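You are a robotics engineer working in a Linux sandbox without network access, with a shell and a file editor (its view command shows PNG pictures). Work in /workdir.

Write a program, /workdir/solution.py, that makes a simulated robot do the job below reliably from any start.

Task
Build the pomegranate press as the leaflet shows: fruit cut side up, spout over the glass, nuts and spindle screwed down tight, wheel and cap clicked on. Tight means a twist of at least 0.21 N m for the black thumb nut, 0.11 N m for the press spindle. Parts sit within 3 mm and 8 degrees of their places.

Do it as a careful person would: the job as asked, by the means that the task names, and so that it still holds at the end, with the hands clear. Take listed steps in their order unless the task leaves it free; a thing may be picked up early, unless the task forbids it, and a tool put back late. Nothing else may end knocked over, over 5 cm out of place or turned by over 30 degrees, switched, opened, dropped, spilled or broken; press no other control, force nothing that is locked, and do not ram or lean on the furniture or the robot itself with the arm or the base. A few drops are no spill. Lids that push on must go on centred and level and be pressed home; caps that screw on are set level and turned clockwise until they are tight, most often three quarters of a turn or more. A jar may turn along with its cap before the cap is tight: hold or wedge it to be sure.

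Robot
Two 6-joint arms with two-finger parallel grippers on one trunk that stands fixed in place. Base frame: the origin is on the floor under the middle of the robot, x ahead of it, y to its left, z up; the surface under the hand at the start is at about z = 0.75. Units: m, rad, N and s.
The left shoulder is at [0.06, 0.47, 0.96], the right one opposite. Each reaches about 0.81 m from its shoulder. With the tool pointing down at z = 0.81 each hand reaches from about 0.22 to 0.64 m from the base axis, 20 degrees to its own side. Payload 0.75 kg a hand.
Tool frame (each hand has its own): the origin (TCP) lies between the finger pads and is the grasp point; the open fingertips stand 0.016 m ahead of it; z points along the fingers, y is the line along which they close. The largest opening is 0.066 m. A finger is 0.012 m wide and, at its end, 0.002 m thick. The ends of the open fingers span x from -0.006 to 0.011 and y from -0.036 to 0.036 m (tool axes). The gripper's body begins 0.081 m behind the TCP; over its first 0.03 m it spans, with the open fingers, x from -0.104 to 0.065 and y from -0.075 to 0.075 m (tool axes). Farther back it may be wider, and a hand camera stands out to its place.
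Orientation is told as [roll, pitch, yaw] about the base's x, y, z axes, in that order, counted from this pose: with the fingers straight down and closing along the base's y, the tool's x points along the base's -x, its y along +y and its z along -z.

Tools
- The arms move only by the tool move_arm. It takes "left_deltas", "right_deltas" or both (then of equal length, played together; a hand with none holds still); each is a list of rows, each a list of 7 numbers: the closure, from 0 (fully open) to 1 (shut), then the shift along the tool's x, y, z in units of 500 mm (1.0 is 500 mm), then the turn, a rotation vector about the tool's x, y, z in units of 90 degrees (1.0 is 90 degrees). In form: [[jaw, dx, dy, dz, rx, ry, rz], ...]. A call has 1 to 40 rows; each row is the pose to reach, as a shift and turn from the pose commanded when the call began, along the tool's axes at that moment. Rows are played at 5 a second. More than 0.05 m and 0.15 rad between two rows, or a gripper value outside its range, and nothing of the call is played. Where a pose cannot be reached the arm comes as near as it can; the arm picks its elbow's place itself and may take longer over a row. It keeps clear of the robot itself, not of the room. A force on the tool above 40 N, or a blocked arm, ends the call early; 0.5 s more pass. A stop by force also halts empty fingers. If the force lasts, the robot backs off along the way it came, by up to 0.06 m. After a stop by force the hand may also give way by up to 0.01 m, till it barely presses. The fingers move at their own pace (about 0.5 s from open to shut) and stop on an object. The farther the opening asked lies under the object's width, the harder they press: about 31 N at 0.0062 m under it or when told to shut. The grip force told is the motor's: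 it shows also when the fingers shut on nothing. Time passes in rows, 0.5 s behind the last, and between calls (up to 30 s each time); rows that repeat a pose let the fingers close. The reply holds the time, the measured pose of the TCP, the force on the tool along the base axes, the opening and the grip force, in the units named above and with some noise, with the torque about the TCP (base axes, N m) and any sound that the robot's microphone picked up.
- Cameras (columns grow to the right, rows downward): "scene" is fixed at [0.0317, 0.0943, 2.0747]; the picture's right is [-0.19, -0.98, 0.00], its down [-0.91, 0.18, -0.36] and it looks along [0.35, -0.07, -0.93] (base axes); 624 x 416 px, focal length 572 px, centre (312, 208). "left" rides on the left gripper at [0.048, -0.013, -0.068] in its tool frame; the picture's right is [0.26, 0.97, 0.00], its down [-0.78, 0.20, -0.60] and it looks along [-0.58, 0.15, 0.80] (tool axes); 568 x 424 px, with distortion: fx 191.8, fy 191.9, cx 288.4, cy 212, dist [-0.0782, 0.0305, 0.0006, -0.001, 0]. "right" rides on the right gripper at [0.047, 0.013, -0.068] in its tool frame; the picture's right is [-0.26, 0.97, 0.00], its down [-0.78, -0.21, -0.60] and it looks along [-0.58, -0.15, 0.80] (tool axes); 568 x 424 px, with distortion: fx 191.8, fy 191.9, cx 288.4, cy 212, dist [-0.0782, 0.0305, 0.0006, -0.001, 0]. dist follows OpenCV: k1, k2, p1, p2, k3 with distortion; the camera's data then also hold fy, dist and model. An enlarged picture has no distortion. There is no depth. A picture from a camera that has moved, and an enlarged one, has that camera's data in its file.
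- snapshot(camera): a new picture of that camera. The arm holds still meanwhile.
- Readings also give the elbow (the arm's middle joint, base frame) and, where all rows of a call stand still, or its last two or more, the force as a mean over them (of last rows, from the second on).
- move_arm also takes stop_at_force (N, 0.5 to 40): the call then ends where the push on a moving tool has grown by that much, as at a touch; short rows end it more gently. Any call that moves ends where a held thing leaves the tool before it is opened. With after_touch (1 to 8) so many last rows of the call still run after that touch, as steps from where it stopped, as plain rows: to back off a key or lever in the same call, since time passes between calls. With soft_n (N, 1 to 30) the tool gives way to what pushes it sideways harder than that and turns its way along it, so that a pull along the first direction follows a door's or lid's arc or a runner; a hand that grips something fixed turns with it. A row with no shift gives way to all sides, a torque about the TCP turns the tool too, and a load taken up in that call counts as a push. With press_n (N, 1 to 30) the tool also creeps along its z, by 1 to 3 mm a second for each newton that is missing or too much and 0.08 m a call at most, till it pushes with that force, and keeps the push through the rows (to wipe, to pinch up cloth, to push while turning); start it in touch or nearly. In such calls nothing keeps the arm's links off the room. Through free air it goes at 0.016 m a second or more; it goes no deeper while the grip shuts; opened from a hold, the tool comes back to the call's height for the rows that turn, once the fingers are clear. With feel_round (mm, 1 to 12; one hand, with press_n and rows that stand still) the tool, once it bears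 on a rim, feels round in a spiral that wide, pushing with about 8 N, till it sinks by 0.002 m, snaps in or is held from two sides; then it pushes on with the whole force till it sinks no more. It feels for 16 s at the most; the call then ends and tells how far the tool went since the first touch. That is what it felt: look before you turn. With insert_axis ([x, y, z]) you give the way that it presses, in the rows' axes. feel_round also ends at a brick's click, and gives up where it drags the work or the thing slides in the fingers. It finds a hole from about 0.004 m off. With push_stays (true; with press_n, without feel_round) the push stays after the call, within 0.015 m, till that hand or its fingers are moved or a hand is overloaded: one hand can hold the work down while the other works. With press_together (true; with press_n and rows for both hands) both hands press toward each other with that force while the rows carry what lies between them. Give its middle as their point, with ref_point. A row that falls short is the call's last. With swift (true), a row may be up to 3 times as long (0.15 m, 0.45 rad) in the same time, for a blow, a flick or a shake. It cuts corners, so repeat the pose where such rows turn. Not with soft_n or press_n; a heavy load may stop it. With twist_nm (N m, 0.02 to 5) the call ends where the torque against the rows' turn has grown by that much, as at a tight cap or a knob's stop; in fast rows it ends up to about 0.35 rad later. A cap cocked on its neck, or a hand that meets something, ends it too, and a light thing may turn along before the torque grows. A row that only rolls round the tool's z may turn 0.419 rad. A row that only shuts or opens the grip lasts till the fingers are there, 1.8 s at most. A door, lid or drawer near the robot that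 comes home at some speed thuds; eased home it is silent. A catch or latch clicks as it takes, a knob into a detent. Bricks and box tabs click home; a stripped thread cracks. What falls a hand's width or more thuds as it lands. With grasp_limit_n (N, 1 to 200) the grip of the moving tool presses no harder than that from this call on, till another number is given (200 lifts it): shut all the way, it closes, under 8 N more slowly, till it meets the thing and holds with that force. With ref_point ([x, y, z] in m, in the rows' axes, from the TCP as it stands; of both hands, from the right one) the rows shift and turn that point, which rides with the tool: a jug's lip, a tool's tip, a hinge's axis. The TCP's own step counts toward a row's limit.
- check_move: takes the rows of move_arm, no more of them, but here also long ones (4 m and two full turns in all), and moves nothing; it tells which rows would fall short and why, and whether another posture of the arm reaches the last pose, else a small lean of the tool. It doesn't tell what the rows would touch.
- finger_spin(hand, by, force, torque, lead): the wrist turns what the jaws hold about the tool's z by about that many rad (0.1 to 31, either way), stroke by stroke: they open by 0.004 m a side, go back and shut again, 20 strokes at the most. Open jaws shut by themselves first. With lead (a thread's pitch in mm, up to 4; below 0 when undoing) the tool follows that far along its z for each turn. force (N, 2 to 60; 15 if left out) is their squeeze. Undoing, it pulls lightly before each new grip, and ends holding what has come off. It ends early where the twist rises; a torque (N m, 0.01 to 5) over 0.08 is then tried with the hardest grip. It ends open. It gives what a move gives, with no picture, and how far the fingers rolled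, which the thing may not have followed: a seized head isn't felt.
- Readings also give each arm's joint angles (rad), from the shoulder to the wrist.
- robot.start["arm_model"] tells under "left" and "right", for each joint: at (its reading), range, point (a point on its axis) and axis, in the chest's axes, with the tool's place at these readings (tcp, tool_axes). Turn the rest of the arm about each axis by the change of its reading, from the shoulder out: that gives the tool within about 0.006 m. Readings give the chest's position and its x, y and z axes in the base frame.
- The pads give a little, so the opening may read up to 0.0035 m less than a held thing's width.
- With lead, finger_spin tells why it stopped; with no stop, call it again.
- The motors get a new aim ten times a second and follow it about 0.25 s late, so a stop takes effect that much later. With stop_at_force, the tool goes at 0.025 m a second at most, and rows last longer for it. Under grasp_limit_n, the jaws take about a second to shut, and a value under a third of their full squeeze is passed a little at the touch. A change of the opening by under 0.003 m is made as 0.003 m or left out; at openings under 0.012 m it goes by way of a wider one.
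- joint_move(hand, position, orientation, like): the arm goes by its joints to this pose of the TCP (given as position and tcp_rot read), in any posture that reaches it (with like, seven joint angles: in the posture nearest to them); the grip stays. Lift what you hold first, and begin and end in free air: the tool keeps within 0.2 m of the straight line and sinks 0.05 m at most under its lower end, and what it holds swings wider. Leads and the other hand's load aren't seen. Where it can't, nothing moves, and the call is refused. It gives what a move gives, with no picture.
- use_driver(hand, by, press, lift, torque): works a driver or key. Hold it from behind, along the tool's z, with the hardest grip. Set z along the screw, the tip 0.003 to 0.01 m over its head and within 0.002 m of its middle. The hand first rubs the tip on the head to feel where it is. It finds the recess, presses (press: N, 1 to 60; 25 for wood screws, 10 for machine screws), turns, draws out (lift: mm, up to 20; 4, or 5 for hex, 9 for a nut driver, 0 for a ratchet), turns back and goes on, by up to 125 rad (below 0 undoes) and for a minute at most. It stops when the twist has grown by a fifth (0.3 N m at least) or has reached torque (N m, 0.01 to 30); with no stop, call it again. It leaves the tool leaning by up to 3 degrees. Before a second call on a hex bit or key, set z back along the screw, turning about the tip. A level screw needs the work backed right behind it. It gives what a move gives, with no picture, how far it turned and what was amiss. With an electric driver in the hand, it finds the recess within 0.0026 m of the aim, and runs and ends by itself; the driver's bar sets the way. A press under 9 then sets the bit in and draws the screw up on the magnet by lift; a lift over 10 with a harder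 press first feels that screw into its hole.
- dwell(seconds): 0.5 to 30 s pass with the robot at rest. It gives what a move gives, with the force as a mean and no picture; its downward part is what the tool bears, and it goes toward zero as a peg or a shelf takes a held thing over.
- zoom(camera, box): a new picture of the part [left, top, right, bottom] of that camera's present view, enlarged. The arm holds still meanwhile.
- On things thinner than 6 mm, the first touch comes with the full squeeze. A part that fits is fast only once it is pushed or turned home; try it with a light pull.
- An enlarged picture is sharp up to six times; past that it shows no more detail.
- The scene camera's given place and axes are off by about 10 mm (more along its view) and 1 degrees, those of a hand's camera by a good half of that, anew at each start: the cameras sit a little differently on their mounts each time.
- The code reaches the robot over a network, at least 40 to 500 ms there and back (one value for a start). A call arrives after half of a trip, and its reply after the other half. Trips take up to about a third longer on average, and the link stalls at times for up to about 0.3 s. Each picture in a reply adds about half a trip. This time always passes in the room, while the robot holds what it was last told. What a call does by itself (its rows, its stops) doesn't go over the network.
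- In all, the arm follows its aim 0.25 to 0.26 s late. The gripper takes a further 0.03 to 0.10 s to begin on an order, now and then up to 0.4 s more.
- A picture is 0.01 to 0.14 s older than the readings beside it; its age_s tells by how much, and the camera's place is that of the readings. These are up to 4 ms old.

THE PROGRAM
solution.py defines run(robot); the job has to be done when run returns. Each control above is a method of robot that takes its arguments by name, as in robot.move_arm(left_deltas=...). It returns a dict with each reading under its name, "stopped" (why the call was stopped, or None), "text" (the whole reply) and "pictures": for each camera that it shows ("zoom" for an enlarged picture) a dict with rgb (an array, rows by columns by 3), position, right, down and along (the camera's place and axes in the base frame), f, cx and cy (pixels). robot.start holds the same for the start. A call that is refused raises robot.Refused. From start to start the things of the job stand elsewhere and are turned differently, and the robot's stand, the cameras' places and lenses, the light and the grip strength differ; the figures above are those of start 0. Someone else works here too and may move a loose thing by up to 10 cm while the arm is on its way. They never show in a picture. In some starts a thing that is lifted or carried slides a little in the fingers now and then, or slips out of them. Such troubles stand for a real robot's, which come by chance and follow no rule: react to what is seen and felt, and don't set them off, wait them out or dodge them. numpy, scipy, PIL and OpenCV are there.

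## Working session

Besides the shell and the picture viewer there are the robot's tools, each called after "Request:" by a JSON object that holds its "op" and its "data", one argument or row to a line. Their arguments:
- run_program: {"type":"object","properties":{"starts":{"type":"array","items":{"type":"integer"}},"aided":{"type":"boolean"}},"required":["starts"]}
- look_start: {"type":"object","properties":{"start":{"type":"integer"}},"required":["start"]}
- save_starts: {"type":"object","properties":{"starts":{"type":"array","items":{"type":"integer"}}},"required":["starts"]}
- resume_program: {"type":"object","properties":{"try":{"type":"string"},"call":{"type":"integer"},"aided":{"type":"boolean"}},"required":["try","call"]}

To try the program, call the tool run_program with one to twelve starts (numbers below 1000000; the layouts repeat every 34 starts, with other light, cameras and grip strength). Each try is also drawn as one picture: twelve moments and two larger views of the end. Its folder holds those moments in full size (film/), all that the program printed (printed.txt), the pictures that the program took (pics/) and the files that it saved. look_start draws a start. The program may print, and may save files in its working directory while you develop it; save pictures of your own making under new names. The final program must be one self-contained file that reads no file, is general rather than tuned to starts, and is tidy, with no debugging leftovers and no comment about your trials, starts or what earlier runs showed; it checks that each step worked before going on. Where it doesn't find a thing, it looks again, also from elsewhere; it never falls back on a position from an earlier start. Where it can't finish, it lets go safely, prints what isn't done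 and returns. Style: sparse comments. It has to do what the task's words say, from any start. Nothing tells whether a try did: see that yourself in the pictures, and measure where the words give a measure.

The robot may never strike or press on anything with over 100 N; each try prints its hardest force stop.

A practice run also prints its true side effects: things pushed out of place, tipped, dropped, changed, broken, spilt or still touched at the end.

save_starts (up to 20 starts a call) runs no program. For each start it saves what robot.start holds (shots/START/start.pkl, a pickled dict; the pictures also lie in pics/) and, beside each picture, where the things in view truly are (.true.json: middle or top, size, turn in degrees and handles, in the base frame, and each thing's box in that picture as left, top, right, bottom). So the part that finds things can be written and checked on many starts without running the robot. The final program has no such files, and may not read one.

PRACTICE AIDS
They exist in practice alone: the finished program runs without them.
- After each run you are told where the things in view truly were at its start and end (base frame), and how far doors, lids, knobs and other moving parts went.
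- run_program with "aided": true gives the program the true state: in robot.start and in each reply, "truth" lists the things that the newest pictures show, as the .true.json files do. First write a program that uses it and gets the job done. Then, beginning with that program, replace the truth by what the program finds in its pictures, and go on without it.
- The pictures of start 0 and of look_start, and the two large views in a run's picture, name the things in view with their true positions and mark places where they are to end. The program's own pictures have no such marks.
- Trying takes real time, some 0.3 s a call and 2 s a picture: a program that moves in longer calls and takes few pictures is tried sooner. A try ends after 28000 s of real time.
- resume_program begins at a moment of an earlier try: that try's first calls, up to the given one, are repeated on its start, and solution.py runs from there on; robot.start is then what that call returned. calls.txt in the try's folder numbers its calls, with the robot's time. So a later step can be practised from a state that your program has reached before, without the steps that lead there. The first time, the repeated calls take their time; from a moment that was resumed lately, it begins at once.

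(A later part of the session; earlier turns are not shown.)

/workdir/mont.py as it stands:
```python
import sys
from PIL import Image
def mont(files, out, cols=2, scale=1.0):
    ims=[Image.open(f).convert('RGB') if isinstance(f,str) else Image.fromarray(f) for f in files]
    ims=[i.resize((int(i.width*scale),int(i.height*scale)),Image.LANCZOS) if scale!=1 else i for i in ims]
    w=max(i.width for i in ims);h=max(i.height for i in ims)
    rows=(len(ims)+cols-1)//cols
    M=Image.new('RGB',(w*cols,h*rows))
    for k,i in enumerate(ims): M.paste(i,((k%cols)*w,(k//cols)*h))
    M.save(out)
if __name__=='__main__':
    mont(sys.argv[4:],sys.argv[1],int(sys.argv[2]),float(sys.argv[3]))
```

```bash
cd /workdir && cat src/e_arm.py
```

```text
# ---------------------------------------------------------------- arms

TOOL_LENGTH = 0.1997
UPPER_ARM, FOREARM = np.array([0.06, 0.0, 0.3]), 0.3
JOINT_LOW = np.array([-3.0, -1.78, 0.1, -3.0, -1.8, -3.0])
JOINT_HIGH = np.array([3.0, 1.2, 3.05, 3.0, 2.16, 3.0])
DEAD_BAND = np.array([1.7, 11.5, 4.5, 1.3, 1.8, 1.3]) * 1e-3
FULL_OPENING = 0.066
DOWN = np.diag([-1.0, 1.0, -1.0])


def camera_pose(picture):
    u, _, v = np.linalg.svd(np.stack([picture["right"], picture["down"], picture["along"]], 1))
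    return frame(picture["position"], u @ v)


class Chain:
    """The geometry of one arm, with the errors of its joint readings and of its camera's mount."""

    def __init__(self, side, start):
        self.side, self.sign = side, 1 if side == "right" else -1
        self.shoulder = np.array([0.06, -0.47 * self.sign, 0.96])
        self.nominal_mount = inv(self.read_pose(start)) @ camera_pose(start["pictures"][side])
        self.guess = np.r_[np.zeros(7), -3e-3, np.zeros(8)]
        self.errors = self.guess.copy()
        self.doubt = np.diag(np.r_[np.array([25, 15, 20, 45, 35, 35, 0.5, 3, 7, 5]) * 1e-3, np.zeros(6)])
        self.doubt[10:, 10:] = spread([4, 4, 10], 0.5, self.nominal_mount[:3, :3])

    def read_pose(self, reply):
        turn = Rotation.from_euler("xyz", reply[self.side + "_tcp_rot"]).as_matrix()
        return frame(reply[self.side + "_position"], turn @ DOWN)

    def links(self, q):
        """The tool's pose, and a point on each joint's axis and that axis."""
        s = self.sign
        waist = rz(s * q[0])
        upper = waist @ ry(q[1])
        fore = upper @ ry(q[2])
        roll = fore @ rz(s * q[3])
        pitch = roll @ ry(q[4])
        elbow = self.shoulder + upper @ UPPER_ARM
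        wrist = elbow + fore[:, 2] * FOREARM
        points = np.array([self.shoulder, self.shoulder, elbow, wrist, wrist, wrist])
        axes = np.array([s * UP, waist[:, 1], waist[:, 1], s * fore[:, 2], roll[:, 1], s * pitch[:, 2]])
        return frame(wrist + pitch[:, 2] * TOOL_LENGTH, pitch @ rz(s * q[5])), points, axes

    def joints(self, T, near=None):
        w = T[:3, 3] - T[:3, 2] * TOOL_LENGTH - self.shoulder
        upper, crank = norm(UPPER_ARM), math.atan2(UPPER_ARM[0], UPPER_ARM[2])
        cosine = (w @ w - upper ** 2 - FOREARM ** 2) / (2 * upper * FOREARM)
        if abs(cosine) > 1:
            return None
        bend, azimuth = math.acos(cosine), math.atan2(w[1], w[0])
        lift = math.atan2(math.hypot(w[0], w[1]), w[2]) - math.atan2(FOREARM * math.sin(bend), upper + FOREARM * cosine)
        M = (rz(azimuth) @ ry(lift + bend)).T @ T[:3, :3]
        roll, spin = math.atan2(M[1, 2], M[0, 2]), math.atan2(M[2, 1], -M[2, 0])
        pitch = math.acos(min(1.0, max(-1.0, M[2, 2])))
        if abs(wrap(roll - (0 if near is None else self.sign * near[3]))) > (2.2 if near is None else math.pi / 2):
            roll, pitch, spin = wrap(roll + math.pi), -pitch, wrap(spin + math.pi)
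        return np.array([self.sign * azimuth, lift - crank, bend + crank, self.sign * roll, pitch, self.sign * spin])

    def loads(self, q):
        """The torque of the arm's own weight on the four joints that sag."""
        T, points, axes = self.links(q)
        masses = np.array([0.35 * points[1] + 0.65 * points[2], (points[2] + points[3]) / 2,
                           points[3] + 0.07 * T[:3, 2] - 0.015 * T[:3, 0]])
        borne = np.array([[0.8, 0.8, 0.9], [0, 0.8, 0.9], [0, 0, 0.9], [0, 0, 0.9]])
        arms = borne @ masses - borne.sum(1)[:, None] * points[1:5]
        return 9.81 * (arms[:, 0] * axes[1:5, 1] - arms[:, 1] * axes[1:5, 0])

    def misreading(self, q):
        error = self.errors[:6].copy()
        error[1:5] += self.errors[6:10] * self.loads(q)
        return error

    @property
    def mount(self):
        return nudged(self.nominal_mount, self.errors[10:])

    def tool(self, q):
        """Where the tool truly is at these joint readings."""
        return self.links(q + self.misreading(q))[0]

    def readings(self, T, near=None):
        """The joint readings that put the tool truly at T, or None beyond reach."""
        q = self.joints(T, near)
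        if q is None:
            return None
        q = q - self.misreading(q - self.errors[:6])
        bent = q[2] > math.atan2(UPPER_ARM[0], UPPER_ARM[2]) + 0.17
        return q if bent and (q > JOINT_LOW).all() and (q < JOINT_HIGH).all() else None

    def camera(self, q):
        """The camera's true pose, and how it moves with each of the errors."""
        T, points, axes = self.links(q + self.misreading(q))
        C = T @ self.mount
        J = np.r_[np.cross(axes, C[:3, 3] - points).T, axes.T]
        return C, np.c_[J, J[:, 1:5] * self.loads(q), np.kron(np.eye(2), T[:3, :3])]


class FixedCamera:
    def __init__(self, picture):
        self.lens, self.nominal = picture, camera_pose(picture)
        self.guess, self.errors = np.zeros(6), np.zeros(6)
        self.doubt = spread([10, 10, 25], 1.0, self.nominal[:3, :3])

    def camera(self, _):
        return nudged(self.nominal, self.errors), np.eye(6)


class Calibration:
    """Fits the errors of both arms and all three cameras to sightings of the base and of the fingers."""

    def __init__(self, devices):
        self.devices, self.sightings, self.places = devices, [], []
        ends = np.cumsum([len(d.guess) for d in devices])
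        self.slots = {d: slice(end - len(d.guess), end) for d, end in zip(devices, ends)}
        self.size = ends[-1]
        self.covariance = None

    def new_place(self, T):
        self.places.append(level(T))
        self.solve()

    def chain_of(self, device, q, place):
        """The camera's pose, the target's pose, and how the target as seen strays from it with each unknown."""
        C, motion = device.camera(q)
        J = np.zeros((6, self.size + 6 * len(self.places)))
        if place is None:
            target, motion = C @ inv(device.mount), motion * (np.arange(motion.shape[1]) >= 10)
        else:
            target = self.places[place]
            J[:, self.size + 6 * place:self.size + 6 * place + 6] = -np.eye(6)
        J[:, self.slots[device]] = lever(C[:3, 3], target[:3, 3]) @ motion
        return C, target, J

    def doubt(self, device, q, place):
        C, target, J = self.chain_of(device, q, place)
        slack = lever(C[:3, 3], target[:3, 3]) @ spread(0.5, 0.15)
        return root(J @ self.covariance @ J.T + slack @ slack.T)

    def add(self, device, q, place, view, fit):
        M = lever(view.eye, fit.T[:3, 3])
        floor = M @ (spread(0.25, 0.05) if place is not None else spread(0.15, 0.1))
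        if isinstance(device, FixedCamera):
            floor = spread(0.3, 0.05)
        info = fit.info @ np.linalg.inv(np.eye(6) + floor @ floor.T @ fit.info)
        weight = root((info + info.T) / 2).T @ np.kron(np.eye(2), view.T[:3, :3])
        self.sightings.append((device, q, place, inv(view.T) @ fit.T, weight))
        self.solve()

    def weed(self):
        self.sightings = [s for s, misfit in zip(self.sightings, self.misfits) if misfit < 5]
        self.solve()

    def solve(self):
        n = self.size + 6 * len(self.places)
        flat = 1 / np.array([0.1, 0.1, 0.7 * MM, 0.03 * DEG, 0.03 * DEG, 0.5]) ** 2
        for step in range(6):
            H, g = np.zeros((n, n)), np.zeros(n)
            for device, slot in self.slots.items():
                H[slot, slot] = np.linalg.inv(device.doubt @ device.doubt.T)
                g[slot] = H[slot, slot] @ (device.guess - device.errors)
            for k, T in enumerate(self.places):
                slot = slice(self.size + 6 * k, self.size + 6 * k + 6)
                H[slot, slot] = np.diag(flat)
                g[slot] = flat * offset(T, level(T))
            self.misfits = []
            for device, q, place, seen, weight in self.sightings:
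                C, target, J = self.chain_of(device, q, place)
                W = weight @ np.kron(np.eye(2), C[:3, :3].T)
                r, J = W @ offset(target, C @ seen), W @ J
                trust = 1 / (1 + r @ r / 25) if step > 1 else 1.0
                H += trust * J.T @ J
                g -= trust * J.T @ r
                self.misfits.append(norm(r))
            self.covariance = np.linalg.inv(H)
            change = self.covariance @ g
            for device, slot in self.slots.items():
                device.errors = device.errors + change[slot]
            self.places = [nudged(T, d) for T, d in zip(self.places, change[self.size:].reshape(-1, 6))]


class Arm(Chain):
    """Moves one arm by wanted joint readings, leading each joint by the dead band of its friction."""

    def __init__(self, robot, side):
        super().__init__(side, robot.start)
        self.robot, self.lens = robot, robot.start["pictures"][side]
        self.lag, self.jaw = np.zeros(6), 0.0
        self.held, self.gripped = None, 0.0
        self.read(robot.start)

    def read(self, reply):
        near = np.delete(np.array(reply[self.side + "_joint angles"], float), 2)
        q = self.joints(self.read_pose(reply), near)
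        self.q = near if q is None or np.abs(q - near).max() > 0.1 else q
        self.opening = reply[self.side + "_grip_width"]
        self.force = np.array(reply[self.side + "_contact_force"])
        self.reply = reply
        log(f"    {self.side} {self.T[:3, 3] * 1e3} w {self.opening * 1e3:.1f} F {self.force} {said(reply)}")  #DBG

    @property
    def T(self):
        return self.tool(self.q)

    def load(self):
        return None if self.held is None else apply(self.held.pose, self.held.kind.skin)

    def rows(self, path, lead=True):
        """The rows that take the arm through these joint readings, and the joint aim that they end on."""
        origin = inv(self.links(self.q + self.lag)[0])
        play, last, rows = np.clip(self.lag, -DEAD_BAND, DEAD_BAND), self.q, []
        for q in path:
            play = play + (DEAD_BAND * np.sign(q - last) - play) * np.minimum(1, np.abs(q - last) / 1.5e-3)
            T, last = origin @ self.links(q + play * lead)[0], q
            rows.append([self.jaw, *(T[:3, 3] / 0.5), *(rotvec(T[:3, :3]) / (math.pi / 2))])
        return rows, last + play * lead

    def took(self, reply, aim=None, free=True):
        before = self.q
        self.read(reply)
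        short = f"{self.side} hand out of reach" in reply["text"]
        self.lag = np.zeros(6) if aim is None or short or reply["stopped"] else aim - self.q
        if free:
            self.relax(1.0 if np.abs(self.q - before).max() > 0.05 else 0.5)
        if self.held and (self.opening < 0.5 * self.gripped or "left the tool" in str(reply["stopped"])):
            thing, self.held = self.held, None
            thing.lose("has left the fingers")
        if aim is not None and not reply["stopped"] and (short or free):
            miss = offset(self.links(self.q)[0], self.links(aim)[0])
            if norm(miss[:3]) > 0.03 or norm(miss[3:]) > 0.15:
                raise Trouble(f"the {self.side} arm has fallen short of its way")

    def relax(self, share=1.0):
        """A free arm trails its aim by the dead band at most, so the rest of the lag is an error of reckoning."""
        self.lag += share * (np.clip(self.lag, -DEAD_BAND, DEAD_BAND) - self.lag)

    def play(self, path, free=True, lead=True, **options):
        while path:
            turn = np.cumsum(norm(np.diff([self.q] + path, axis=0)))
            count = max(1, min(40, int((turn < 2.2).sum())))
            rows, aim = self.rows(path[:count], lead)
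            path = path[count:]
            self.took(self.robot.move_arm(**{self.side + "_deltas": rows}, **options), aim, free)
            if self.reply["stopped"]:
                if free and "stop_at_force" not in options:
                    raise Trouble(f"the {self.side} arm was stopped: {self.reply['stopped']}")
                return

    def paced(self, legs, speed):
        """One joint reading per row along the legs, easing in and out of each."""
        path = []
        for leg in legs:
            poses = [self.links(q)[0] for q in leg]
            moves = np.array([offset(A, B) for A, B in zip(poses, poses[1:])])
            cost = np.max([norm(moves[:, :3]) / speed, norm(moves[:, 3:]) / 0.1, np.abs(np.diff(leg, axis=0)).max(1) / 0.14], 0)
            marks = np.r_[0, np.cumsum(cost + 1e-9)]
            if marks[-1] < 0.01:
                continue
            count = int(marks[-1] + 2.0)
            strides = np.minimum(1, 0.4 * np.minimum(np.arange(count) + 1, count - np.arange(count)))
            while strides.sum() < marks[-1]:
                strides = np.insert(strides, count // 2, 1)
            stops = np.cumsum(strides) / strides.sum() * marks[-1]
            path += list(np.array([np.interp(stops, marks, joint) for joint in np.transpose(leg)]).T)
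        return path

    def follow(self, legs, speed=0.034, **options):
        path = self.paced(legs, speed)
        if path:
            self.play(path + path[-1:], **options)

    def leg(self, q, B, turns=0):
        """Joint readings from q to the pose B, the wrist going straight and the tool turning about the vertical."""
        A = self.tool(q)
        swing = yaw_of(B @ inv(A)) + turns * math.tau
        lean = rotvec(rz(-swing) @ B[:3, :3] @ A[:3, :3].T)
        start, end = (T[:3, 3] - T[:3, 2] * TOOL_LENGTH for T in (A, B))
        count = int(max(norm(end - start) / 0.012, (abs(swing) + norm(lean)) / 0.07)) + 1
        path = [q]
        for s in np.arange(1, count + 1) / count:
            R = rz(s * swing) @ rot(s * lean) @ A[:3, :3]
            q = self.readings(frame(start + s * (end - start) + R[:, 2] * TOOL_LENGTH, R), q)
            if q is None or np.abs(q - path[-1]).max() > 0.45:
                return None
            path.append(q)
        return path

    def line(self, T, speed=0.02, **options):
        leg = self.leg(self.q, T)
        if leg is None:
            raise Trouble(f"the {self.side} arm cannot go there")
        self.follow([leg], speed, **options)

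    def stray(self, T, point):
        """What is left to go to T, told at a point that rides with the tool."""
        now = self.T
        return np.r_[apply(T, point) - apply(now, point), rotvec(T[:3, :3] @ now[:3, :3].T)]

    def settle(self, T, point=(0, 0, 0.01), within=0.6 * MM, rise=0.0, slack=1.5 * MM, tries=5):
        """Closes in on T in small steps, coming down from `rise` above it, till the point is in place."""
        for step in range(tries):
            gap = self.stray(T, point)
            if norm(gap[:2]) < within and abs(gap[2]) < slack and norm(gap[3:]) < 0.8 * DEG:
                break
            if gap[2] < -slack:
                gap[2] = min(gap[2] + max(0.0, rise - (step + 1) * 2 * MM), 0)
            elif gap[2] < slack:
                gap[2] = -0.3 * MM
            gap[3:] *= 0.6
            now = self.T
            q = self.readings(nudged(now, lever(apply(now, point), now[:3, 3]) @ gap), self.q)
            if q is None:
                break
            self.play([q, q])
        log(f"settle {step} {np.round(self.stray(T, point) / np.repeat([MM, DEG], 3), 1)}")  #DBG
        return norm(self.stray(T, point)[:2])

    def roll(self, angle, step, lead=0.0, **options):
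        """Turns the tool about its own axis, advancing by `lead` a turn; tells how far the wrist has gone."""
        turns = np.linspace(0, angle, math.ceil(abs(angle) / step) + 1)
        rows = [[self.jaw, 0, 0, a / math.tau * lead / 0.5, 0, 0, a / (math.pi / 2)] for a in turns[1:]]
        before, aim = self.q[5], self.q + self.lag
        ahead = self.joints(self.links(aim)[0] @ frame((0, 0, angle / math.tau * lead)), aim)
        aim = np.r_[(aim if ahead is None else ahead)[:5], aim[5] + self.sign * angle]
        self.took(self.robot.move_arm(**{self.side + "_deltas": rows}, **options), aim, False)
        return self.sign * (self.q[5] - before)

    def set_jaw(self, opening, force=None):
        self.jaw = float(np.clip(1 - opening / FULL_OPENING, 0, 1))
        options = {} if force is None else {"grasp_limit_n": force}
        self.read(self.robot.move_arm(**{self.side + "_deltas": [[self.jaw, 0, 0, 0, 0, 0, 0]] * (1 if force is None else 2)}, **options))

    def look(self, points, margin=1.15):
        """An enlarged picture of the hand's camera that takes in these points."""
        lens, size = self.lens, np.array(self.lens["rgb"].shape[1::-1])
        local = apply(inv(self.camera(self.q)[0]), points)
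        slope = np.clip(local[:, :2] / np.maximum(local[:, 2:], 0.02), -1.3, 1.3)
        r2 = np.minimum((slope ** 2).sum(1, keepdims=True), 1.5)
        pixels = slope * (1 + lens["dist"][0] * r2 + lens["dist"][1] * r2 ** 2) * lens["f"] + (lens["cx"], lens["cy"])
        share = np.clip((np.ptp(pixels, axis=0) * margin / size).max(), 1 / 6, 0.75)
        corner = np.clip((pixels.min(0) + pixels.max(0) - share * size) / 2, 0, (1 - share) * size)
        window = [int(v) for v in (*corner, *(corner + share * size))]
        for _ in range(3):
            before = self.links(self.q)[0]
            reply = self.robot.zoom(camera=self.side, box=window)
            picture = reply["pictures"]["zoom"]
            seen = camera_pose(picture) @ inv(self.nominal_mount)
            q = self.joints(seen, self.q)
            self.q = self.q if q is None else q
            if norm(offset(before, seen)[:3]) < 0.5 * MM:
                break
        return View(picture, self.camera(self.q)[0])

    def covers(self, points):
        """Which of these points, given in the tool's frame, lie in the picture of the hand's camera."""
        local = apply(inv(self.mount), points)
        return (np.abs(local[:, :2]) < (1.15, 0.95) * local[:, 2:]).all(1)

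    def blockers(self):
        return [(fingers(self.opening, 1.5), self.T)]
```

```bash
cd /workdir && cat src/f_plan.py; ls runs/036_start0/k | grep -E '^(088|089|090|091|092|093).*png'; ls runs/036_start3/k | grep -E '^12[3-8].*png'
```

```text
# ---------------------------------------------------------------- keeping clear

def distances(points, obstacles, floor=True):
    """Signed distance from each point to the nearest obstacle or to the table."""
    x, y, hx, hy, r, wall, low, high, c, s = obstacles.T
    dx, dy, z = points[:, :1] - x, points[:, 1:2] - y, points[:, 2:]
    u, v = np.abs(c * dx + s * dy) - hx, np.abs(c * dy - s * dx) - hy
    side = np.hypot(np.maximum(u, 0), np.maximum(v, 0)) + np.minimum(np.maximum(u, v), 0) - r
    side = np.where(wall > 0, np.abs(side + wall / 2) - wall / 2, side)
    over = np.maximum(low - z, z - high)
    gap = np.hypot(np.maximum(side, 0), np.maximum(over, 0)) + np.minimum(np.maximum(side, over), 0)
    return np.minimum(gap.min(1, initial=1.0), points[:, 2] - TABLE if floor else 1.0)


def finger_skin():
    points = []
    for z in (*np.arange(15.5, -20, -3), -22, -27, -33, -40, -50, -60):
        s = (15.5 - max(z, -40)) / 55.5
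        low, high = (-1.6 - 20.4 * s, 8.4 + 10.5 * s) if z > -45 else (-29, 26)
        points += [(x, y, z) for x in np.linspace(low, high, 3 + 2 * (z < -10)) for y in (5.5 * s, 1.8 + 24.6 * s)]
    return np.array(points) * MM


def hand_balls():
    """Balls (middle and radius) that fill the gripper's body, its camera and its housing, with a margin."""
    balls = [(x, y, -96, 21) for x in (-10, 10) for y in np.linspace(-60, 60, 7)]
    balls += [(x, y, z, 20) for x, z in ((32, -85), (52, -76)) for y in (-14, 14)]
    balls += [(x, y, z, 22) for x, z in ((-35, -122), (-60, -127), (-88, -116), (-82, -135)) for y in (-10, 10)]
    balls += [(0, 0, z, 42) for z in (-125, -150, -175, -200)]
    return np.array(balls) * MM


FINGER_SKIN, HAND_BALLS = finger_skin(), hand_balls()


def finger_points(opening):
    return np.vstack([(FINGER_SKIN + (0, opening / 2, 0)) * (1, side, 1) for side in (-1, 1)])


def clearance(arm, q, obstacles, opening, load=None, exempt=None, floor=True):
    """How near the fingers, the held thing's points or the arm come to the obstacles.

    The fingers are not checked against the `exempt` obstacles, which they are meant to touch.
    """
    T, joints, _ = arm.links(q + arm.misreading(q))
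    tips = apply(T, finger_points(opening) if load is None else np.vstack([finger_points(opening), load]))
    limb = joints[3] + np.linspace(0.1, 1, 8)[:, None] * (joints[2] - joints[3])
    bulk = np.vstack([apply(T, HAND_BALLS[:, :3]), limb])
    everything = obstacles if exempt is None else np.vstack([obstacles, exempt])
    return min(distances(tips, obstacles, floor).min(), (distances(bulk, everything) - np.r_[HAND_BALLS[:, 3], [0.04] * 8]).min())


def lifted(arm, q, height):
    """The leg that raises the tool to a height, drawing it in toward the shoulder where it must."""
    T = arm.tool(q)
    inward = unit((arm.shoulder - T[:3, 3] + T[:3, 2] * TOOL_LENGTH) * (1, 1, 0))
    for pull in (0, 0.01, 0.025, 0.05, 0.09):
        leg = arm.leg(q, shifted(T, UP * max(height - T[2, 3], 0) + inward * pull))
        if leg is not None:
            return leg, pull > 0
    return None, False


def route(arm, start, goal, obstacles, opening, load=None, gap=0.012):
    """Legs from one set of joint readings to another: up no higher than needed, across, and down."""
    ends = [arm.tool(q) for q in (start, goal)]
    floor = [clearance(arm, q, obstacles, opening, load) for q in (start, goal)]

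    def clear(leg, least):
        return all(clearance(arm, q, obstacles, opening, load) >= least for q in leg[::-1])

    low, high = sorted(T[2, 3] for T in ends)
    least = [min(f - 1.5 * MM, 4 * MM) for f in floor]
    for loosely, height in itertools.product((load is None, True), [low, *np.arange(high, 1.2, 0.02)]):
        (up, _), (down, _) = lifted(arm, start, height), lifted(arm, goal, height)
        if up is None or down is None:
            continue
        options = [arm.leg(up[-1], arm.tool(down[-1]), turns) for turns in (0, 1, -1)]
        options = [leg for leg in options if leg is not None and np.abs(leg[-1] - down[-1]).max() < 0.05]
        if loosely:
            options.append(list(np.linspace(up[-1], down[-1], 2 + int(np.abs(up[-1] - down[-1]).max() / 0.03))))
        for across in options:
            if clear(across, gap) and clear(up, least[0]) and clear(down, least[1]):
                return [up, across, down[::-1]]
    return None


# ---------------------------------------------------------------- choosing grips

TILTS = np.array([0, -12, 12, -22, 22, -32, 32, -41, 41, -50, 50, -60, 60, -72, 72, -85, 85]) * DEG


def hand_pose(point, azimuth, tilt, grip=(0, 0, 0)):
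    """The tool's pose with `grip` at the point; a positive tilt leans the hand back, away from the azimuth."""
    return frame(point, rz(azimuth) @ ry(-tilt) @ DOWN) @ frame(-np.array(grip, float))


def grip_pose(kind, azimuth, tilt, side):
    """The tool's pose in the frame of the thing that it grips; on side 0 it pinches the flat faces of a head."""
    if side == 0:
        return hand_pose((0, 0, kind.at), azimuth, tilt) @ frame(R=rz(math.pi / 2)) @ frame((-3.4 * MM, 0, -22.5 * MM))
    lift = 5 * MM * (abs(math.cos(tilt)) + abs(math.sin(tilt)) - 1) if kind.at < 0.013 else 0
    point = rz(azimuth) @ (0, side * kind.aside, kind.at + lift)
    return hand_pose(point, azimuth, tilt, (2.5 * MM * (tilt != 0), 0, 10.5 * MM))


def holds(thing, T):
    """The tilts and sides by which a thing at this pose may be gripped."""
    found = list(itertools.product(TILTS, (1, -1) if thing.kind.aside else (1,)))
    if lies(T):
        found += [(sign * tilt * DEG, 1) for tilt in (97, 110, 122, 133) for sign in (-1, 1)]
        found += [(sign * math.pi / 2, 0) for sign in (-1, 1) if thing.name == "spindle"]
    return found


def azimuths(thing, side):
    return [a for a in np.arange(24) * math.tau / 24 if thing.name != "pan" or side * math.cos(a) > -0.7]


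def strain(q):
    """A price for postures near a straight elbow, a straight wrist or the end of a joint's travel."""
    ends = np.minimum(q - JOINT_LOW, JOINT_HIGH - q)[[0, 1, 3, 4, 5]]
    return 2 * math.exp((0.3 - q[2]) / 0.15) + 3 * math.exp(-abs(q[4]) / 0.2) + (q[4] < 0) + np.exp(-ends / 0.1).sum() + 0.1 * q[3] ** 2


class Stances:
    """The ways in which the arms can hold a thing at one pose and raise it straight by `rise`."""

    def __init__(self, thing, T, rise, obstacles, seat=False):
        self.thing, self.T, self.rise, self.seat, self.known = thing, T, rise, seat, {}
        self.opening, self.least = (thing.kind.ajar, -0.5 * MM) if seat else (thing.kind.open, 1.5 * MM)
        self.own = thing.obstacles(T)
        reach = norm(obstacles[:, :2] - T[:2, 3]) - norm(obstacles[:, 2:4]) - obstacles[:, 4]
        self.obstacles = obstacles[reach < 0.4]

    def price(self, arm, grip):
        T = self.T @ grip
        if abs(T[2, 1]) > 0.35 or T[2, 2] > 0.1 or apply(T, finger_points(self.opening))[:, 2].min() < TABLE - 1 * MM:
            return math.inf
        q = arm.readings(T)
        top = None if q is None else arm.readings(raised(T, self.rise), q)
        if top is None or np.abs(top - q).max() > 1.2:
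            return math.inf
        gap = 1.0
        for height in np.r_[0, self.rise, np.arange(0.035, TABLE + 0.2 - T[2, 3], 0.035)]:
            on_way = arm.readings(raised(T, height), q) if height else q
            if on_way is not None:
                spare = clearance(arm, on_way, self.obstacles, self.opening, exempt=self.own, floor=False)
                gap = min(gap, spare - 4 * MM * (height > self.rise + 0.01))
            if gap < self.least:
                return math.inf
        lean = math.atan2(-T[2, 0], -T[2, 2])
        price = 4 * math.exp(-gap / (5 * MM)) + max(strain(q), strain(top)) + (lean / 0.8) ** 2 + 0.6 * max(lean, 0) + 3 * abs(T[2, 1])
        if self.seat and len(self.thing.kind.marks):
            marks = apply(inv(grip), self.thing.kind.marks)
            price += (~arm.covers(marks) | fingers(self.thing.kind.width, 2).hides(marks, arm.mount[:3, 3])).sum()
        return price

    def options(self, arm, tilt, side):
        key = arm, tilt, side
            prices = [(self.price(arm, grip_pose(self.thing.kind, a, tilt, side)), a) for a in azimuths(self.thing, side)]
            self.known[key] = sorted(option for option in prices if option[0] < math.inf)


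class Carry:
    """Which arm takes a thing, by which grip, and by how much it turns a round thing on the way."""

    def __init__(self, price, arm, grip, turn):
        self.price, self.arm, self.grip, self.turn = price, arm, grip, turn


def carries(arms, source, target):
    """The ways to take a thing from one pose to another in one go, the cheapest first."""
    kind, found = source.thing.kind, []
    for (tilt, side), arm in itertools.product(holds(source.thing, source.T), arms):
        if not lies(target.T) and any((tilt / 0.8) ** 2 > carry.price for carry in found) or not source.options(arm, tilt, side):
            continue
        for (first, a), (second, b) in itertools.product(source.options(arm, tilt, side), target.options(arm, tilt, side)):
            turn = wrap(b - a)
            if not kind.symmetry or abs(math.remainder(turn, kind.symmetry)) < 1e-6:
                swing = norm(rotvec(target.T[:3, :3] @ rz(turn) @ source.T[:3, :3].T))
                found.append(Carry(first + second + 0.1 * swing + (side == 0), arm, (a, tilt, side), turn))
    return sorted(found, key=lambda carry: carry.price)
088_basket.png
089_press.png
090_press.png
091_basket.png
092_press.png
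093_press.png
123_washer.png
124_press.png
125_press.png
126_washer.png
127_press.png
128_press.png
```

```bash
cd /workdir && python mont.py /tmp/m.png 3 0.75 runs/036_start0/k/08[89]*.png runs/036_start0/k/090*.png runs/036_start3/k/12[347]*.png
```

```text
(no output)
```

View /tmp/m.png

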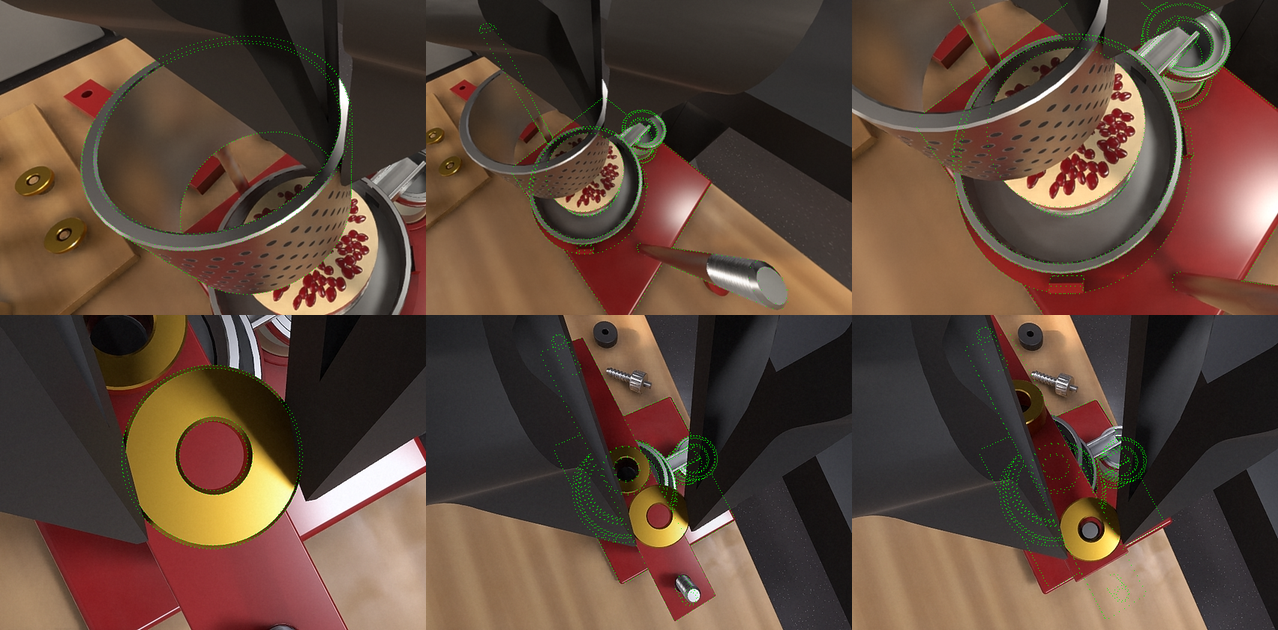

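```bash
cd /workdir && sed -n '/checkpoint 535/,/checkpoint 645/p' runs/036_start0/log.txt | grep -v '\[k' | grep -B5 -A2 sink | cut -c1-100 | head -36; echo ======; sed -n '/checkpoint 752/,/checkpoint 801/p' runs/036_start0/log.txt | grep -v '\[k' | grep -B5 -A4 sink | cut -c1-100 | tail -14; echo =====;  awk '/plan washer/{n++} n==2' runs/036_start7/log.txt | grep -v '\[k' | grep -B3 -A1 sink | cut -c1-100; awk '/plan washer/{n++} n==2' runs/036_start7/log.txt | grep 'sight wash'
```

```text
    left [352.4   1.4 916.8] w 2.3 F [-7.4  8.8  0.8] 
    left [352.5   1.5 916.8] w 2.3 F [-6.6  8.8  0.7] 
    left [352.8   1.3 916.6] w 2.3 F [-7.4  9.8  1.9] 
settle 4 [ 0.4 -0.5  1.4  0.1 -0.1  0.2]
    left [353.6   0.4 915.4] w 2.3 F [ 1.8 -3.8 14.1] 
  sink [ 0.6 -0.3  5.9 -0.4 -0.1 -0.2]
    left [353.7   2.2 917.4] w 2.3 F [-7.2 10.2 -1.4] 
  vantage 0.65 [  0. -22.  15.]
--
    left [353.9  -0.6 917.6] w 2.3 F [-3.6  4.4 -2.7] 
    left [353.    1.  917.9] w 2.3 F [  8.6 -11.9   0.2] 
    left [353.3   0.3 917.7] w 2.3 F [-3.5  4.9 -2. ] 
settle 4 [-0.   0.2  0.4  0.2 -0.  -0. ]
    left [353.5   0.8 916. ] w 2.3 F [-0.7  1.8  7. ] 
  sink [ 0.3  0.3  6.3 -0.5 -0.3  0. ]
    left [352.8   1.2 923.9] w 2.3 F [-6.8  9.4 -3.7] 
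  vantage 0.62 [-22.   0.  15.]
--
    left [352.5  -0.2 918.2] w 2.3 F [-3.   5.2 -0.5] 
    left [352.9  -1.2 917.8] w 2.3 F [-4.1  5.4 -3.8] 
    left [353.5  -0.5 917.9] w 2.3 F [ 0.4 -1.  -1.2] 
settle 4 [-0.5 -0.  -0.  -0.  -0.1  0. ]
    left [354.4  -1.5 916.3] w 2.3 F [ 6.1 -8.9  6.8] 
  sink [ 1.6 -1.2  6.9 -0.7 -0.3  0. ]
    left [353.9  -0.6 919.9] w 2.3 F [-7.  11.3 -3.3] 
  vantage 0.66 [  0. -22.  15.]
--
  sight press score 0.54 n 2220 surprise 4.1 [ 0.4  0.2  2.2  0.4 -0.5  0.1]
    left [352.7   1.  918.5] w 2.3 F [ 10.1 -13.2  -1.4] 
    left [354.    0.4 918.6] w 2.3 F [  7.5 -12.6  -1.1] 
settle 1 [ 0.3  0.  -0.4 -0.5 -0.   0.1]
    left [354.5  -0.  916.7] w 2.3 F [  6.6 -11.2   2.8] 
  sink [ 0.3 -1.   7.2 -0.7 -0.3 -0.1]
    left [355.2   0.7 924.2] w 2.3 F [-1.9  2.8 -1. ] 
  vantage 0.66 [  0. -22.  15.]
--
======
    left [ 220.4  496.2 1007.7] w 65.7 F [-0.5 -0.4 -3.8] 
--
    left [357.9   1.9 921.9] w 2.7 F [  9.2 -14.   -0.1] 
    left [357.7   2.4 921.8] w 2.7 F [  8.9 -15.1  -0.3] 
    left [357.6   2.9 919.8] w 2.7 F [  8.9 -13.7  -0.5] 
settle 4 [ 0.2 -0.2  0.4  0.1 -0.1 -0. ]
    left [358.3   2.6 915. ] w 2.7 F [ 2.6 -3.1  1. ] 
  sink [ 0.6  0.   3.2 -0.2 -0.2 -0. ]
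    left [358.9   1.6 889. ] w 2.7 F [ 0.1 -1.3  1.8] 
  sink [ 1.2 -1.   5.2 -0.6 -0.4 -0. ]
    left [359.2   2.1 888.7] w 2.7 F [ 2.3 -2.1  2.2] 
    left [357.7   2.6 885.4] w 2.7 F [ 0.1 -0.1  0.7] 
settle 2 [-0.2  0.2 -0.8  0.3  0.2 -0.1]
    left [357.8   2.7 884.8] w 12.5 F [ 2.5 -4.5  2. ] 
=====
    right [380.6 -40.  960.5] w 21.3 F [4.7 7.9 3.3] 
settle 2 [ 0.4 -0.  -1.  -0.1 -0.1 -0.1]
    right [380.4 -40.6 955.1] w 21.3 F [5.1 7.7 8.6] 
  sink [-0.6 -0.5  4.1  0.3  0.1  0.1]
    right [379.4 -41.8 963.8] w 21.3 F [-6.6 -8.7 -3.4] 
--
TROUBLE there is no place to put the washer down
=== checkpoint 887 cpu 111 next washer
    right [382.9 -17.5 937.2] w 21.3 F [ 0.4 -0.6  4.6] stopped in row 13 (right hand): the force on
  sink [  0.9   3.1 169.5   1.3  -1.2  -0.2]
    right [383.4 -17.6 937.5] w 33.3 F [3.1 3.7 1.7] 
  sight washer score 0.85 n 292 surprise 1.5 [-5.5 -1.6  0.7 -0.2  0.1 -0. ]
  sight washer score 0.79 n 263 surprise 1.7 [-0.   1.5  0.7  0.  -0.7  0. ]
  sight washer score 0.80 n 255 surprise 3.1 [ 0.   0.5  1.7 20.5  1.  -0.3]
```

```bash
cd /workdir && sed -n '534,536p' runs/036_start0/calls.txt | cut -c1-200; head -2 runs/036_start0/calls.txt | cut -c1-200; ls runs/036_start0/pics | wc -l; cat src/d_vision.py | sed -n '1,222p'
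```

```text
534 679.8 s zoom
535 679.9 s zoom
536 684.9 s move_arm
1 4.8 s move_arm
2 7.1 s move_arm
1022


# ---------------------------------------------------------------- fitting shapes to pictures

class View:
    """An undistorted picture, the pose of its camera and the colour gradients in it."""

    def __init__(self, picture, T):
        self.rgb, self.T, self.f = np.asarray(picture["rgb"])[..., :3], T, picture["f"]
        self.centre = np.array([picture["cx"], picture["cy"]]) - 0.5
        self.size = np.array(self.rgb.shape[1::-1])
        self.smooth = cv2.GaussianBlur(self.rgb.astype(np.float32), (0, 0), 1.0)
        self.gx, self.gy = gradients(self.smooth)
        self.grain = max(1.0, 2.5 * float(np.median(np.sqrt((self.gx ** 2 + self.gy ** 2).sum(2)))))
        self.maps = {}

    @property
    def eye(self):
        return self.T[:3, 3]

    def pixels(self, points):
        local = apply(inv(self.T), points)
        return local[..., :2] / np.maximum(local[..., 2:], 1e-3) * self.f + self.centre

    def steeliness(self, blur):
        """For each pixel: 1 on bright metal, -1 on warm colours like the table's, 0 on dark grey."""
        r, g, b = np.moveaxis(np.log(cv2.GaussianBlur(self.smooth, (0, 0), blur) + 4), 2, 0)
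        wood = (r - b > 0.35) & (r - g < 0.5)
        warmth, light = (np.median((r - b)[wood]), np.median(g[wood])) if wood.mean() > 0.02 else (0.7, np.median(g))
        grey = np.clip((warmth - r + b - 0.1) / 0.4, 0, 1)
        return np.float32(grey * np.clip((g - light + 0.9) / 0.4, 0, 1) - 1 + grey)

    def ray(self, pixel):
        return unit(self.T[:3, :3] @ np.r_[(pixel - self.centre) / self.f, 1])

    def inside(self, pixels, margin=3):
        return ((pixels >= margin) & (pixels < self.size - 1 - margin)).all(-1)

    def linearise(self, points, tangents):
        """Pixels, edge normals, and how far each edge moves along its normal when its point moves."""
        local = apply(inv(self.T), points)
        slope = local[:, :2] / local[:, 2:]
        along = tangents @ self.T[:3, :3]
        along = unit(along[:, :2] - slope * along[:, 2:])
        normals = np.c_[-along[:, 1], along[:, 0]]
        gain = np.c_[normals, -(normals * slope).sum(1)] * self.f / local[:, 2:]
        return slope * self.f + self.centre, normals, gain @ self.T[:3, :3].T

    def nearest_edges(self, pixels, normals, width):
        """Distance along each normal to the likeliest edge, and how well that edge supports the point."""
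        steps = np.arange(-int(2.5 * width) - 2, int(2.5 * width) + 3)
        along = np.c_[normals[:, 1], -normals[:, 0]]
        gx = gy = 0
        for slide in (-2, 0, 2):
            at = ((pixels + slide * along)[:, None] + steps[:, None] * normals[:, None]).astype(np.float32)
            gx = gx + cv2.remap(self.gx, at, None, cv2.INTER_LINEAR) / 3
            gy = gy + cv2.remap(self.gy, at, None, cv2.INTER_LINEAR) / 3
        nx, ny = normals[:, 0, None, None], normals[:, 1, None, None]
        across, askew = norm(gx * nx + gy * ny), norm(gx * ny - gy * nx)[:, 1:-1]
        before, peak, after = across[:, :-2], across[:, 1:-1], across[:, 2:]
        place = steps[1:-1] + np.clip(0.5 * (after - before) / np.maximum(2 * peak - before - after, 1e-6), -1, 1)
        support = peak ** 2 / (peak ** 2 + self.grain ** 2 + (3 * askew) ** 2) * ((peak >= before) & (peak > after))
        support *= np.exp(-0.5 * (place / width) ** 2)
        best = np.arange(len(pixels)), support.argmax(1)
        return place[best], support[best]

    def edge_maps(self, shrink):
        """For each of twelve directions, how much each pixel of the shrunk picture lies on such an edge."""
        if shrink not in self.maps:
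            small = cv2.resize(self.smooth, None, fx=1 / shrink, fy=1 / shrink, interpolation=cv2.INTER_AREA)
            self.maps[shrink] = oriented_edges(small)
        return self.maps[shrink]


def gradients(image):
    return cv2.Sobel(image, cv2.CV_32F, 1, 0, scale=0.125), cv2.Sobel(image, cv2.CV_32F, 0, 1, scale=0.125)


def oriented_edges(image):
    gx, gy = gradients(image)
    xx, yy, xy = (gx * gx).sum(2), (gy * gy).sum(2), (gx * gy).sum(2)
    grain = max(1.0, 9 * float(np.median(xx + yy)))
    maps = []
    for a in np.arange(12) * math.pi / 12:
        c, s = math.cos(a), math.sin(a)
        across = np.maximum(c * c * xx + s * s * yy + 2 * c * s * xy, 0)
        crest = across / (cv2.dilate(across, np.ones((3, 3))) + 1e-6)
        strength = across / (across + grain + 6 * np.maximum(xx + yy - across, 0)) * np.sqrt(crest)
        maps.append(strength - 0.6 * cv2.blur(strength, (9, 9)))
    return maps


def outline(view, shape, T, blockers=(), spacing=7.0, margin=3):
    """The points of a shape's edges that the view shows, and their tangents, in the shape's frame."""
    eye = apply(inv(T), view.eye)
    depth = max((apply(T, shape.middle) - view.eye) @ view.T[:3, 2], 0.04)
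    points, tangents = shape.edges(eye, spacing * depth / view.f)
    outer = apply(T, points)
    keep = view.inside(view.pixels(outer), margin) & ((outer - view.eye) @ view.T[:3, 2] > 0.02)
    keep &= np.abs((unit(points - eye) * tangents).sum(1)) < 0.96
    points, tangents = points[keep], tangents[keep]
    for other, pose in [(shape, T), *blockers]:
        keep = ~other.hides(apply(inv(pose) @ T, points), apply(inv(pose), view.eye))
        points, tangents = points[keep], tangents[keep]
    return points, tangents


class Fit:
    """A pose, the share of its outline found in the pictures, and what the pictures tell about it."""

    def __init__(self, T, score=0.0, count=0, info=np.zeros((6, 6)), pull=np.zeros(6), surprise=0.0):
        self.T, self.score, self.count, self.info, self.pull, self.surprise = T, score, count, info, pull, surprise

    @property
    def merit(self):
        return self.score - 0.002 * self.surprise


def refine(sights, shape, prior, doubt, T, widths=(4, 3, 2, 2, 1.3, 1, 1)):
    """Pulls a shape's pose onto the edges in the sights, which are pairs of a view and what may block it."""
    u = np.linalg.lstsq(doubt, offset(prior, T), rcond=1e-6)[0]
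    for k, width in enumerate(widths):
        T = nudged(prior, doubt @ u)
        if k % 4 == 0:
            outlines = [outline(view, shape, T, blockers) for view, blockers in sights]
        info, pull, supports = np.zeros((6, 6)), np.zeros(6), []
        for (view, _), (points, tangents) in zip(sights, outlines):
            if len(points) < 8:
                continue
            outer = apply(T, points)
            pixels, normals, gain = view.linearise(outer, tangents @ T[:3, :3].T)
            gap, support = view.nearest_edges(pixels, normals, width)
            J = np.c_[gain, np.cross(outer - T[:3, 3], gain)]
            weight = support / max(1.0, support.sum() / 40) / (0.7 * width) ** 2
            info += J.T @ (J * weight[:, None])
            pull += J.T @ (gap * weight)
            supports.append(support)
        if not supports:
            return Fit(T)
        step = np.linalg.solve(doubt.T @ info @ doubt + np.eye(len(u)), doubt.T @ pull - u)
        u = u + step
    supports = np.concatenate(supports)
    return Fit(nudged(prior, doubt @ u), supports.mean(), len(supports), info, pull - info @ doubt @ step, u @ u)


def guesses(view, blockers, shape, prior, doubt, count):
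    """Slides the outline over the picture, for a spread of poses, and returns the poses that match best."""
    points, tangents = outline(view, shape, prior, blockers, 10)
    if len(points) < 8:
        return []
    outer = apply(prior, points)
    base = view.pixels(outer)
    flow = np.stack([view.pixels(apply(nudged(prior, d * 0.01), points)) - base for d in doubt.T], -1) * 100
    slide = flow.mean(0)
    warp = (flow - slide).reshape(-1, flow.shape[2])
    _, sizes, modes = np.linalg.svd(warp / math.sqrt(len(points)), full_matrices=False)
    reach = 3 * norm(slide).max()
    shrink = int(np.clip(max(reach / 25, sizes[0] / 2), 2, 4))
    span = int(min(reach, 260) / shrink) + 2
    maps = [cv2.copyMakeBorder(m, *[2 * span] * 4, cv2.BORDER_CONSTANT, value=0.1) for m in view.edge_maps(shrink)]
    counts = np.minimum((2.2 * sizes[:3] / (1.3 * shrink)).astype(int), (6, 2, 1)[:len(sizes)])
    grid = np.stack(np.mgrid[-span:span + 1, -span:span + 1][::-1], -1) * shrink
    steer = slide.T @ np.linalg.inv(slide @ slide.T + np.eye(2))
    found = []
    for index in itertools.product(*[range(-n, n + 1) for n in counts]):
        u = (np.array(index) * 2.2 / (counts + 0.5)) @ modes[:len(counts)]
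        u = u - steer @ (slide @ u)
        T = nudged(prior, doubt @ u)
        pixels, normals, _ = view.linearise(apply(T, points), tangents @ T[:3, :3].T)
        pixels = np.clip(pixels, -shrink * (span - 1), view.size + shrink * (span - 3))
        bins = np.round(np.arctan2(normals[:, 1], normals[:, 0]) / math.pi * 12).astype(int) % 12
        total = np.zeros(grid.shape[:2], np.float32)
        for (x, y), b in zip(np.round((pixels + 0.5) / shrink - 0.5).astype(int) + span, bins):
            total += maps[b][y:y + 2 * span + 1, x:x + 2 * span + 1]
        trials = u + grid @ steer.T
        total = total / len(points) - 0.002 * (trials ** 2).sum(-1)
        peaks = np.argwhere(total == maximum_filter(total, 5))
        for y, x in peaks[np.argsort(-total[tuple(peaks.T)])[:count]]:
            found.append((total[y, x], nudged(prior, doubt @ trials[y, x])))
    return [T for _, T in sorted(found, key=lambda item: -item[0])[:count]]


def locate(sights, shape, prior, doubt, count=4):
    """Finds a shape near its prior pose; doubt is the square root of that pose's covariance."""
    starts = [prior] + [T for view, blockers in sights for T in guesses(view, blockers, shape, prior, doubt, count)]
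    best = max((refine(sights, shape, prior, doubt, T) for T in starts), key=lambda fit: fit.merit)
    return refine(sights, shape, prior, doubt, best.T, (1.5, 1, 1))


def lying(point, yaw, slope, kind):
    """The pose of a long thing whose grip is at the point, its top end toward yaw and raised by the slope."""
    return frame(point, rz(yaw) @ ry(math.pi / 2 - slope)) @ frame((0, 0, -kind.at))


def match_metal(sights, kind, centre, sigma, rounds=9):
    """Lays a turned metal thing's silhouette on images of steeliness. Its place is: grip point, yaw and slope."""
    inner, outer = [], []
    for *_, radius, _, low, high in kind.room:
        for z in np.arange(low + MM, high, 2 * MM):
            inner += [(z, u * (radius - 2 * MM)) for u in np.linspace(-1, 1, int(radius / MM / 2.5) + 1)]
            outer += [(z, side * (radius + 1.5 * MM)) for side in (-1, 1)]
        outer += [(z, side * (radius - 4 * MM)) for z in (low - 2.5 * MM, high + 2.5 * MM) for side in (-1, 1)] * 2
    along, across = np.array(inner + outer).T - [[kind.at], [0]]
    weights = np.r_[np.full(len(inner), 0.5 / len(inner)), np.full(len(outer), -0.5 / len(outer))]
    random, mean, cover = np.random.default_rng(0), np.array(centre, float), np.diag(np.square(sigma))
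    for _ in range(rounds):
        trials = random.multivariate_normal(mean, cover, 1500)
        yaw, slope = trials[:, 3:].T
        axis = np.c_[np.cos(yaw) * np.cos(slope), np.sin(yaw) * np.cos(slope), np.sin(slope)]
        scores = 0
        for view, image in sights:
            side = unit(np.cross(axis, trials[:, :3] - view.eye))
            pixels = view.pixels(trials[:, None, :3] + along[:, None] * axis[:, None] + across[:, None] * side[:, None])
            scores = scores + cv2.remap(image, np.float32(pixels), None, cv2.INTER_LINEAR) @ weights / len(sights)
        best = np.argsort(0.004 * np.square((trials - centre) / sigma).sum(1) - scores)[:40]
        if np.ptp(trials[best, 3]) > 2:
            best = best[abs(wrap(trials[best, 3] - trials[best[0], 3])) < 0.6]
            trials[best, 3] = trials[best[0], 3] + wrap(trials[best, 3] - trials[best[0], 3])
        mean = trials[best].mean(0)
        scatter = trials[best] - mean
        cover = 1.5 * scatter.T @ scatter / len(best) + 0.05 * cover
    return Fit(lying(mean[:3], *mean[3:], kind), float(scores[best[0]]))
```

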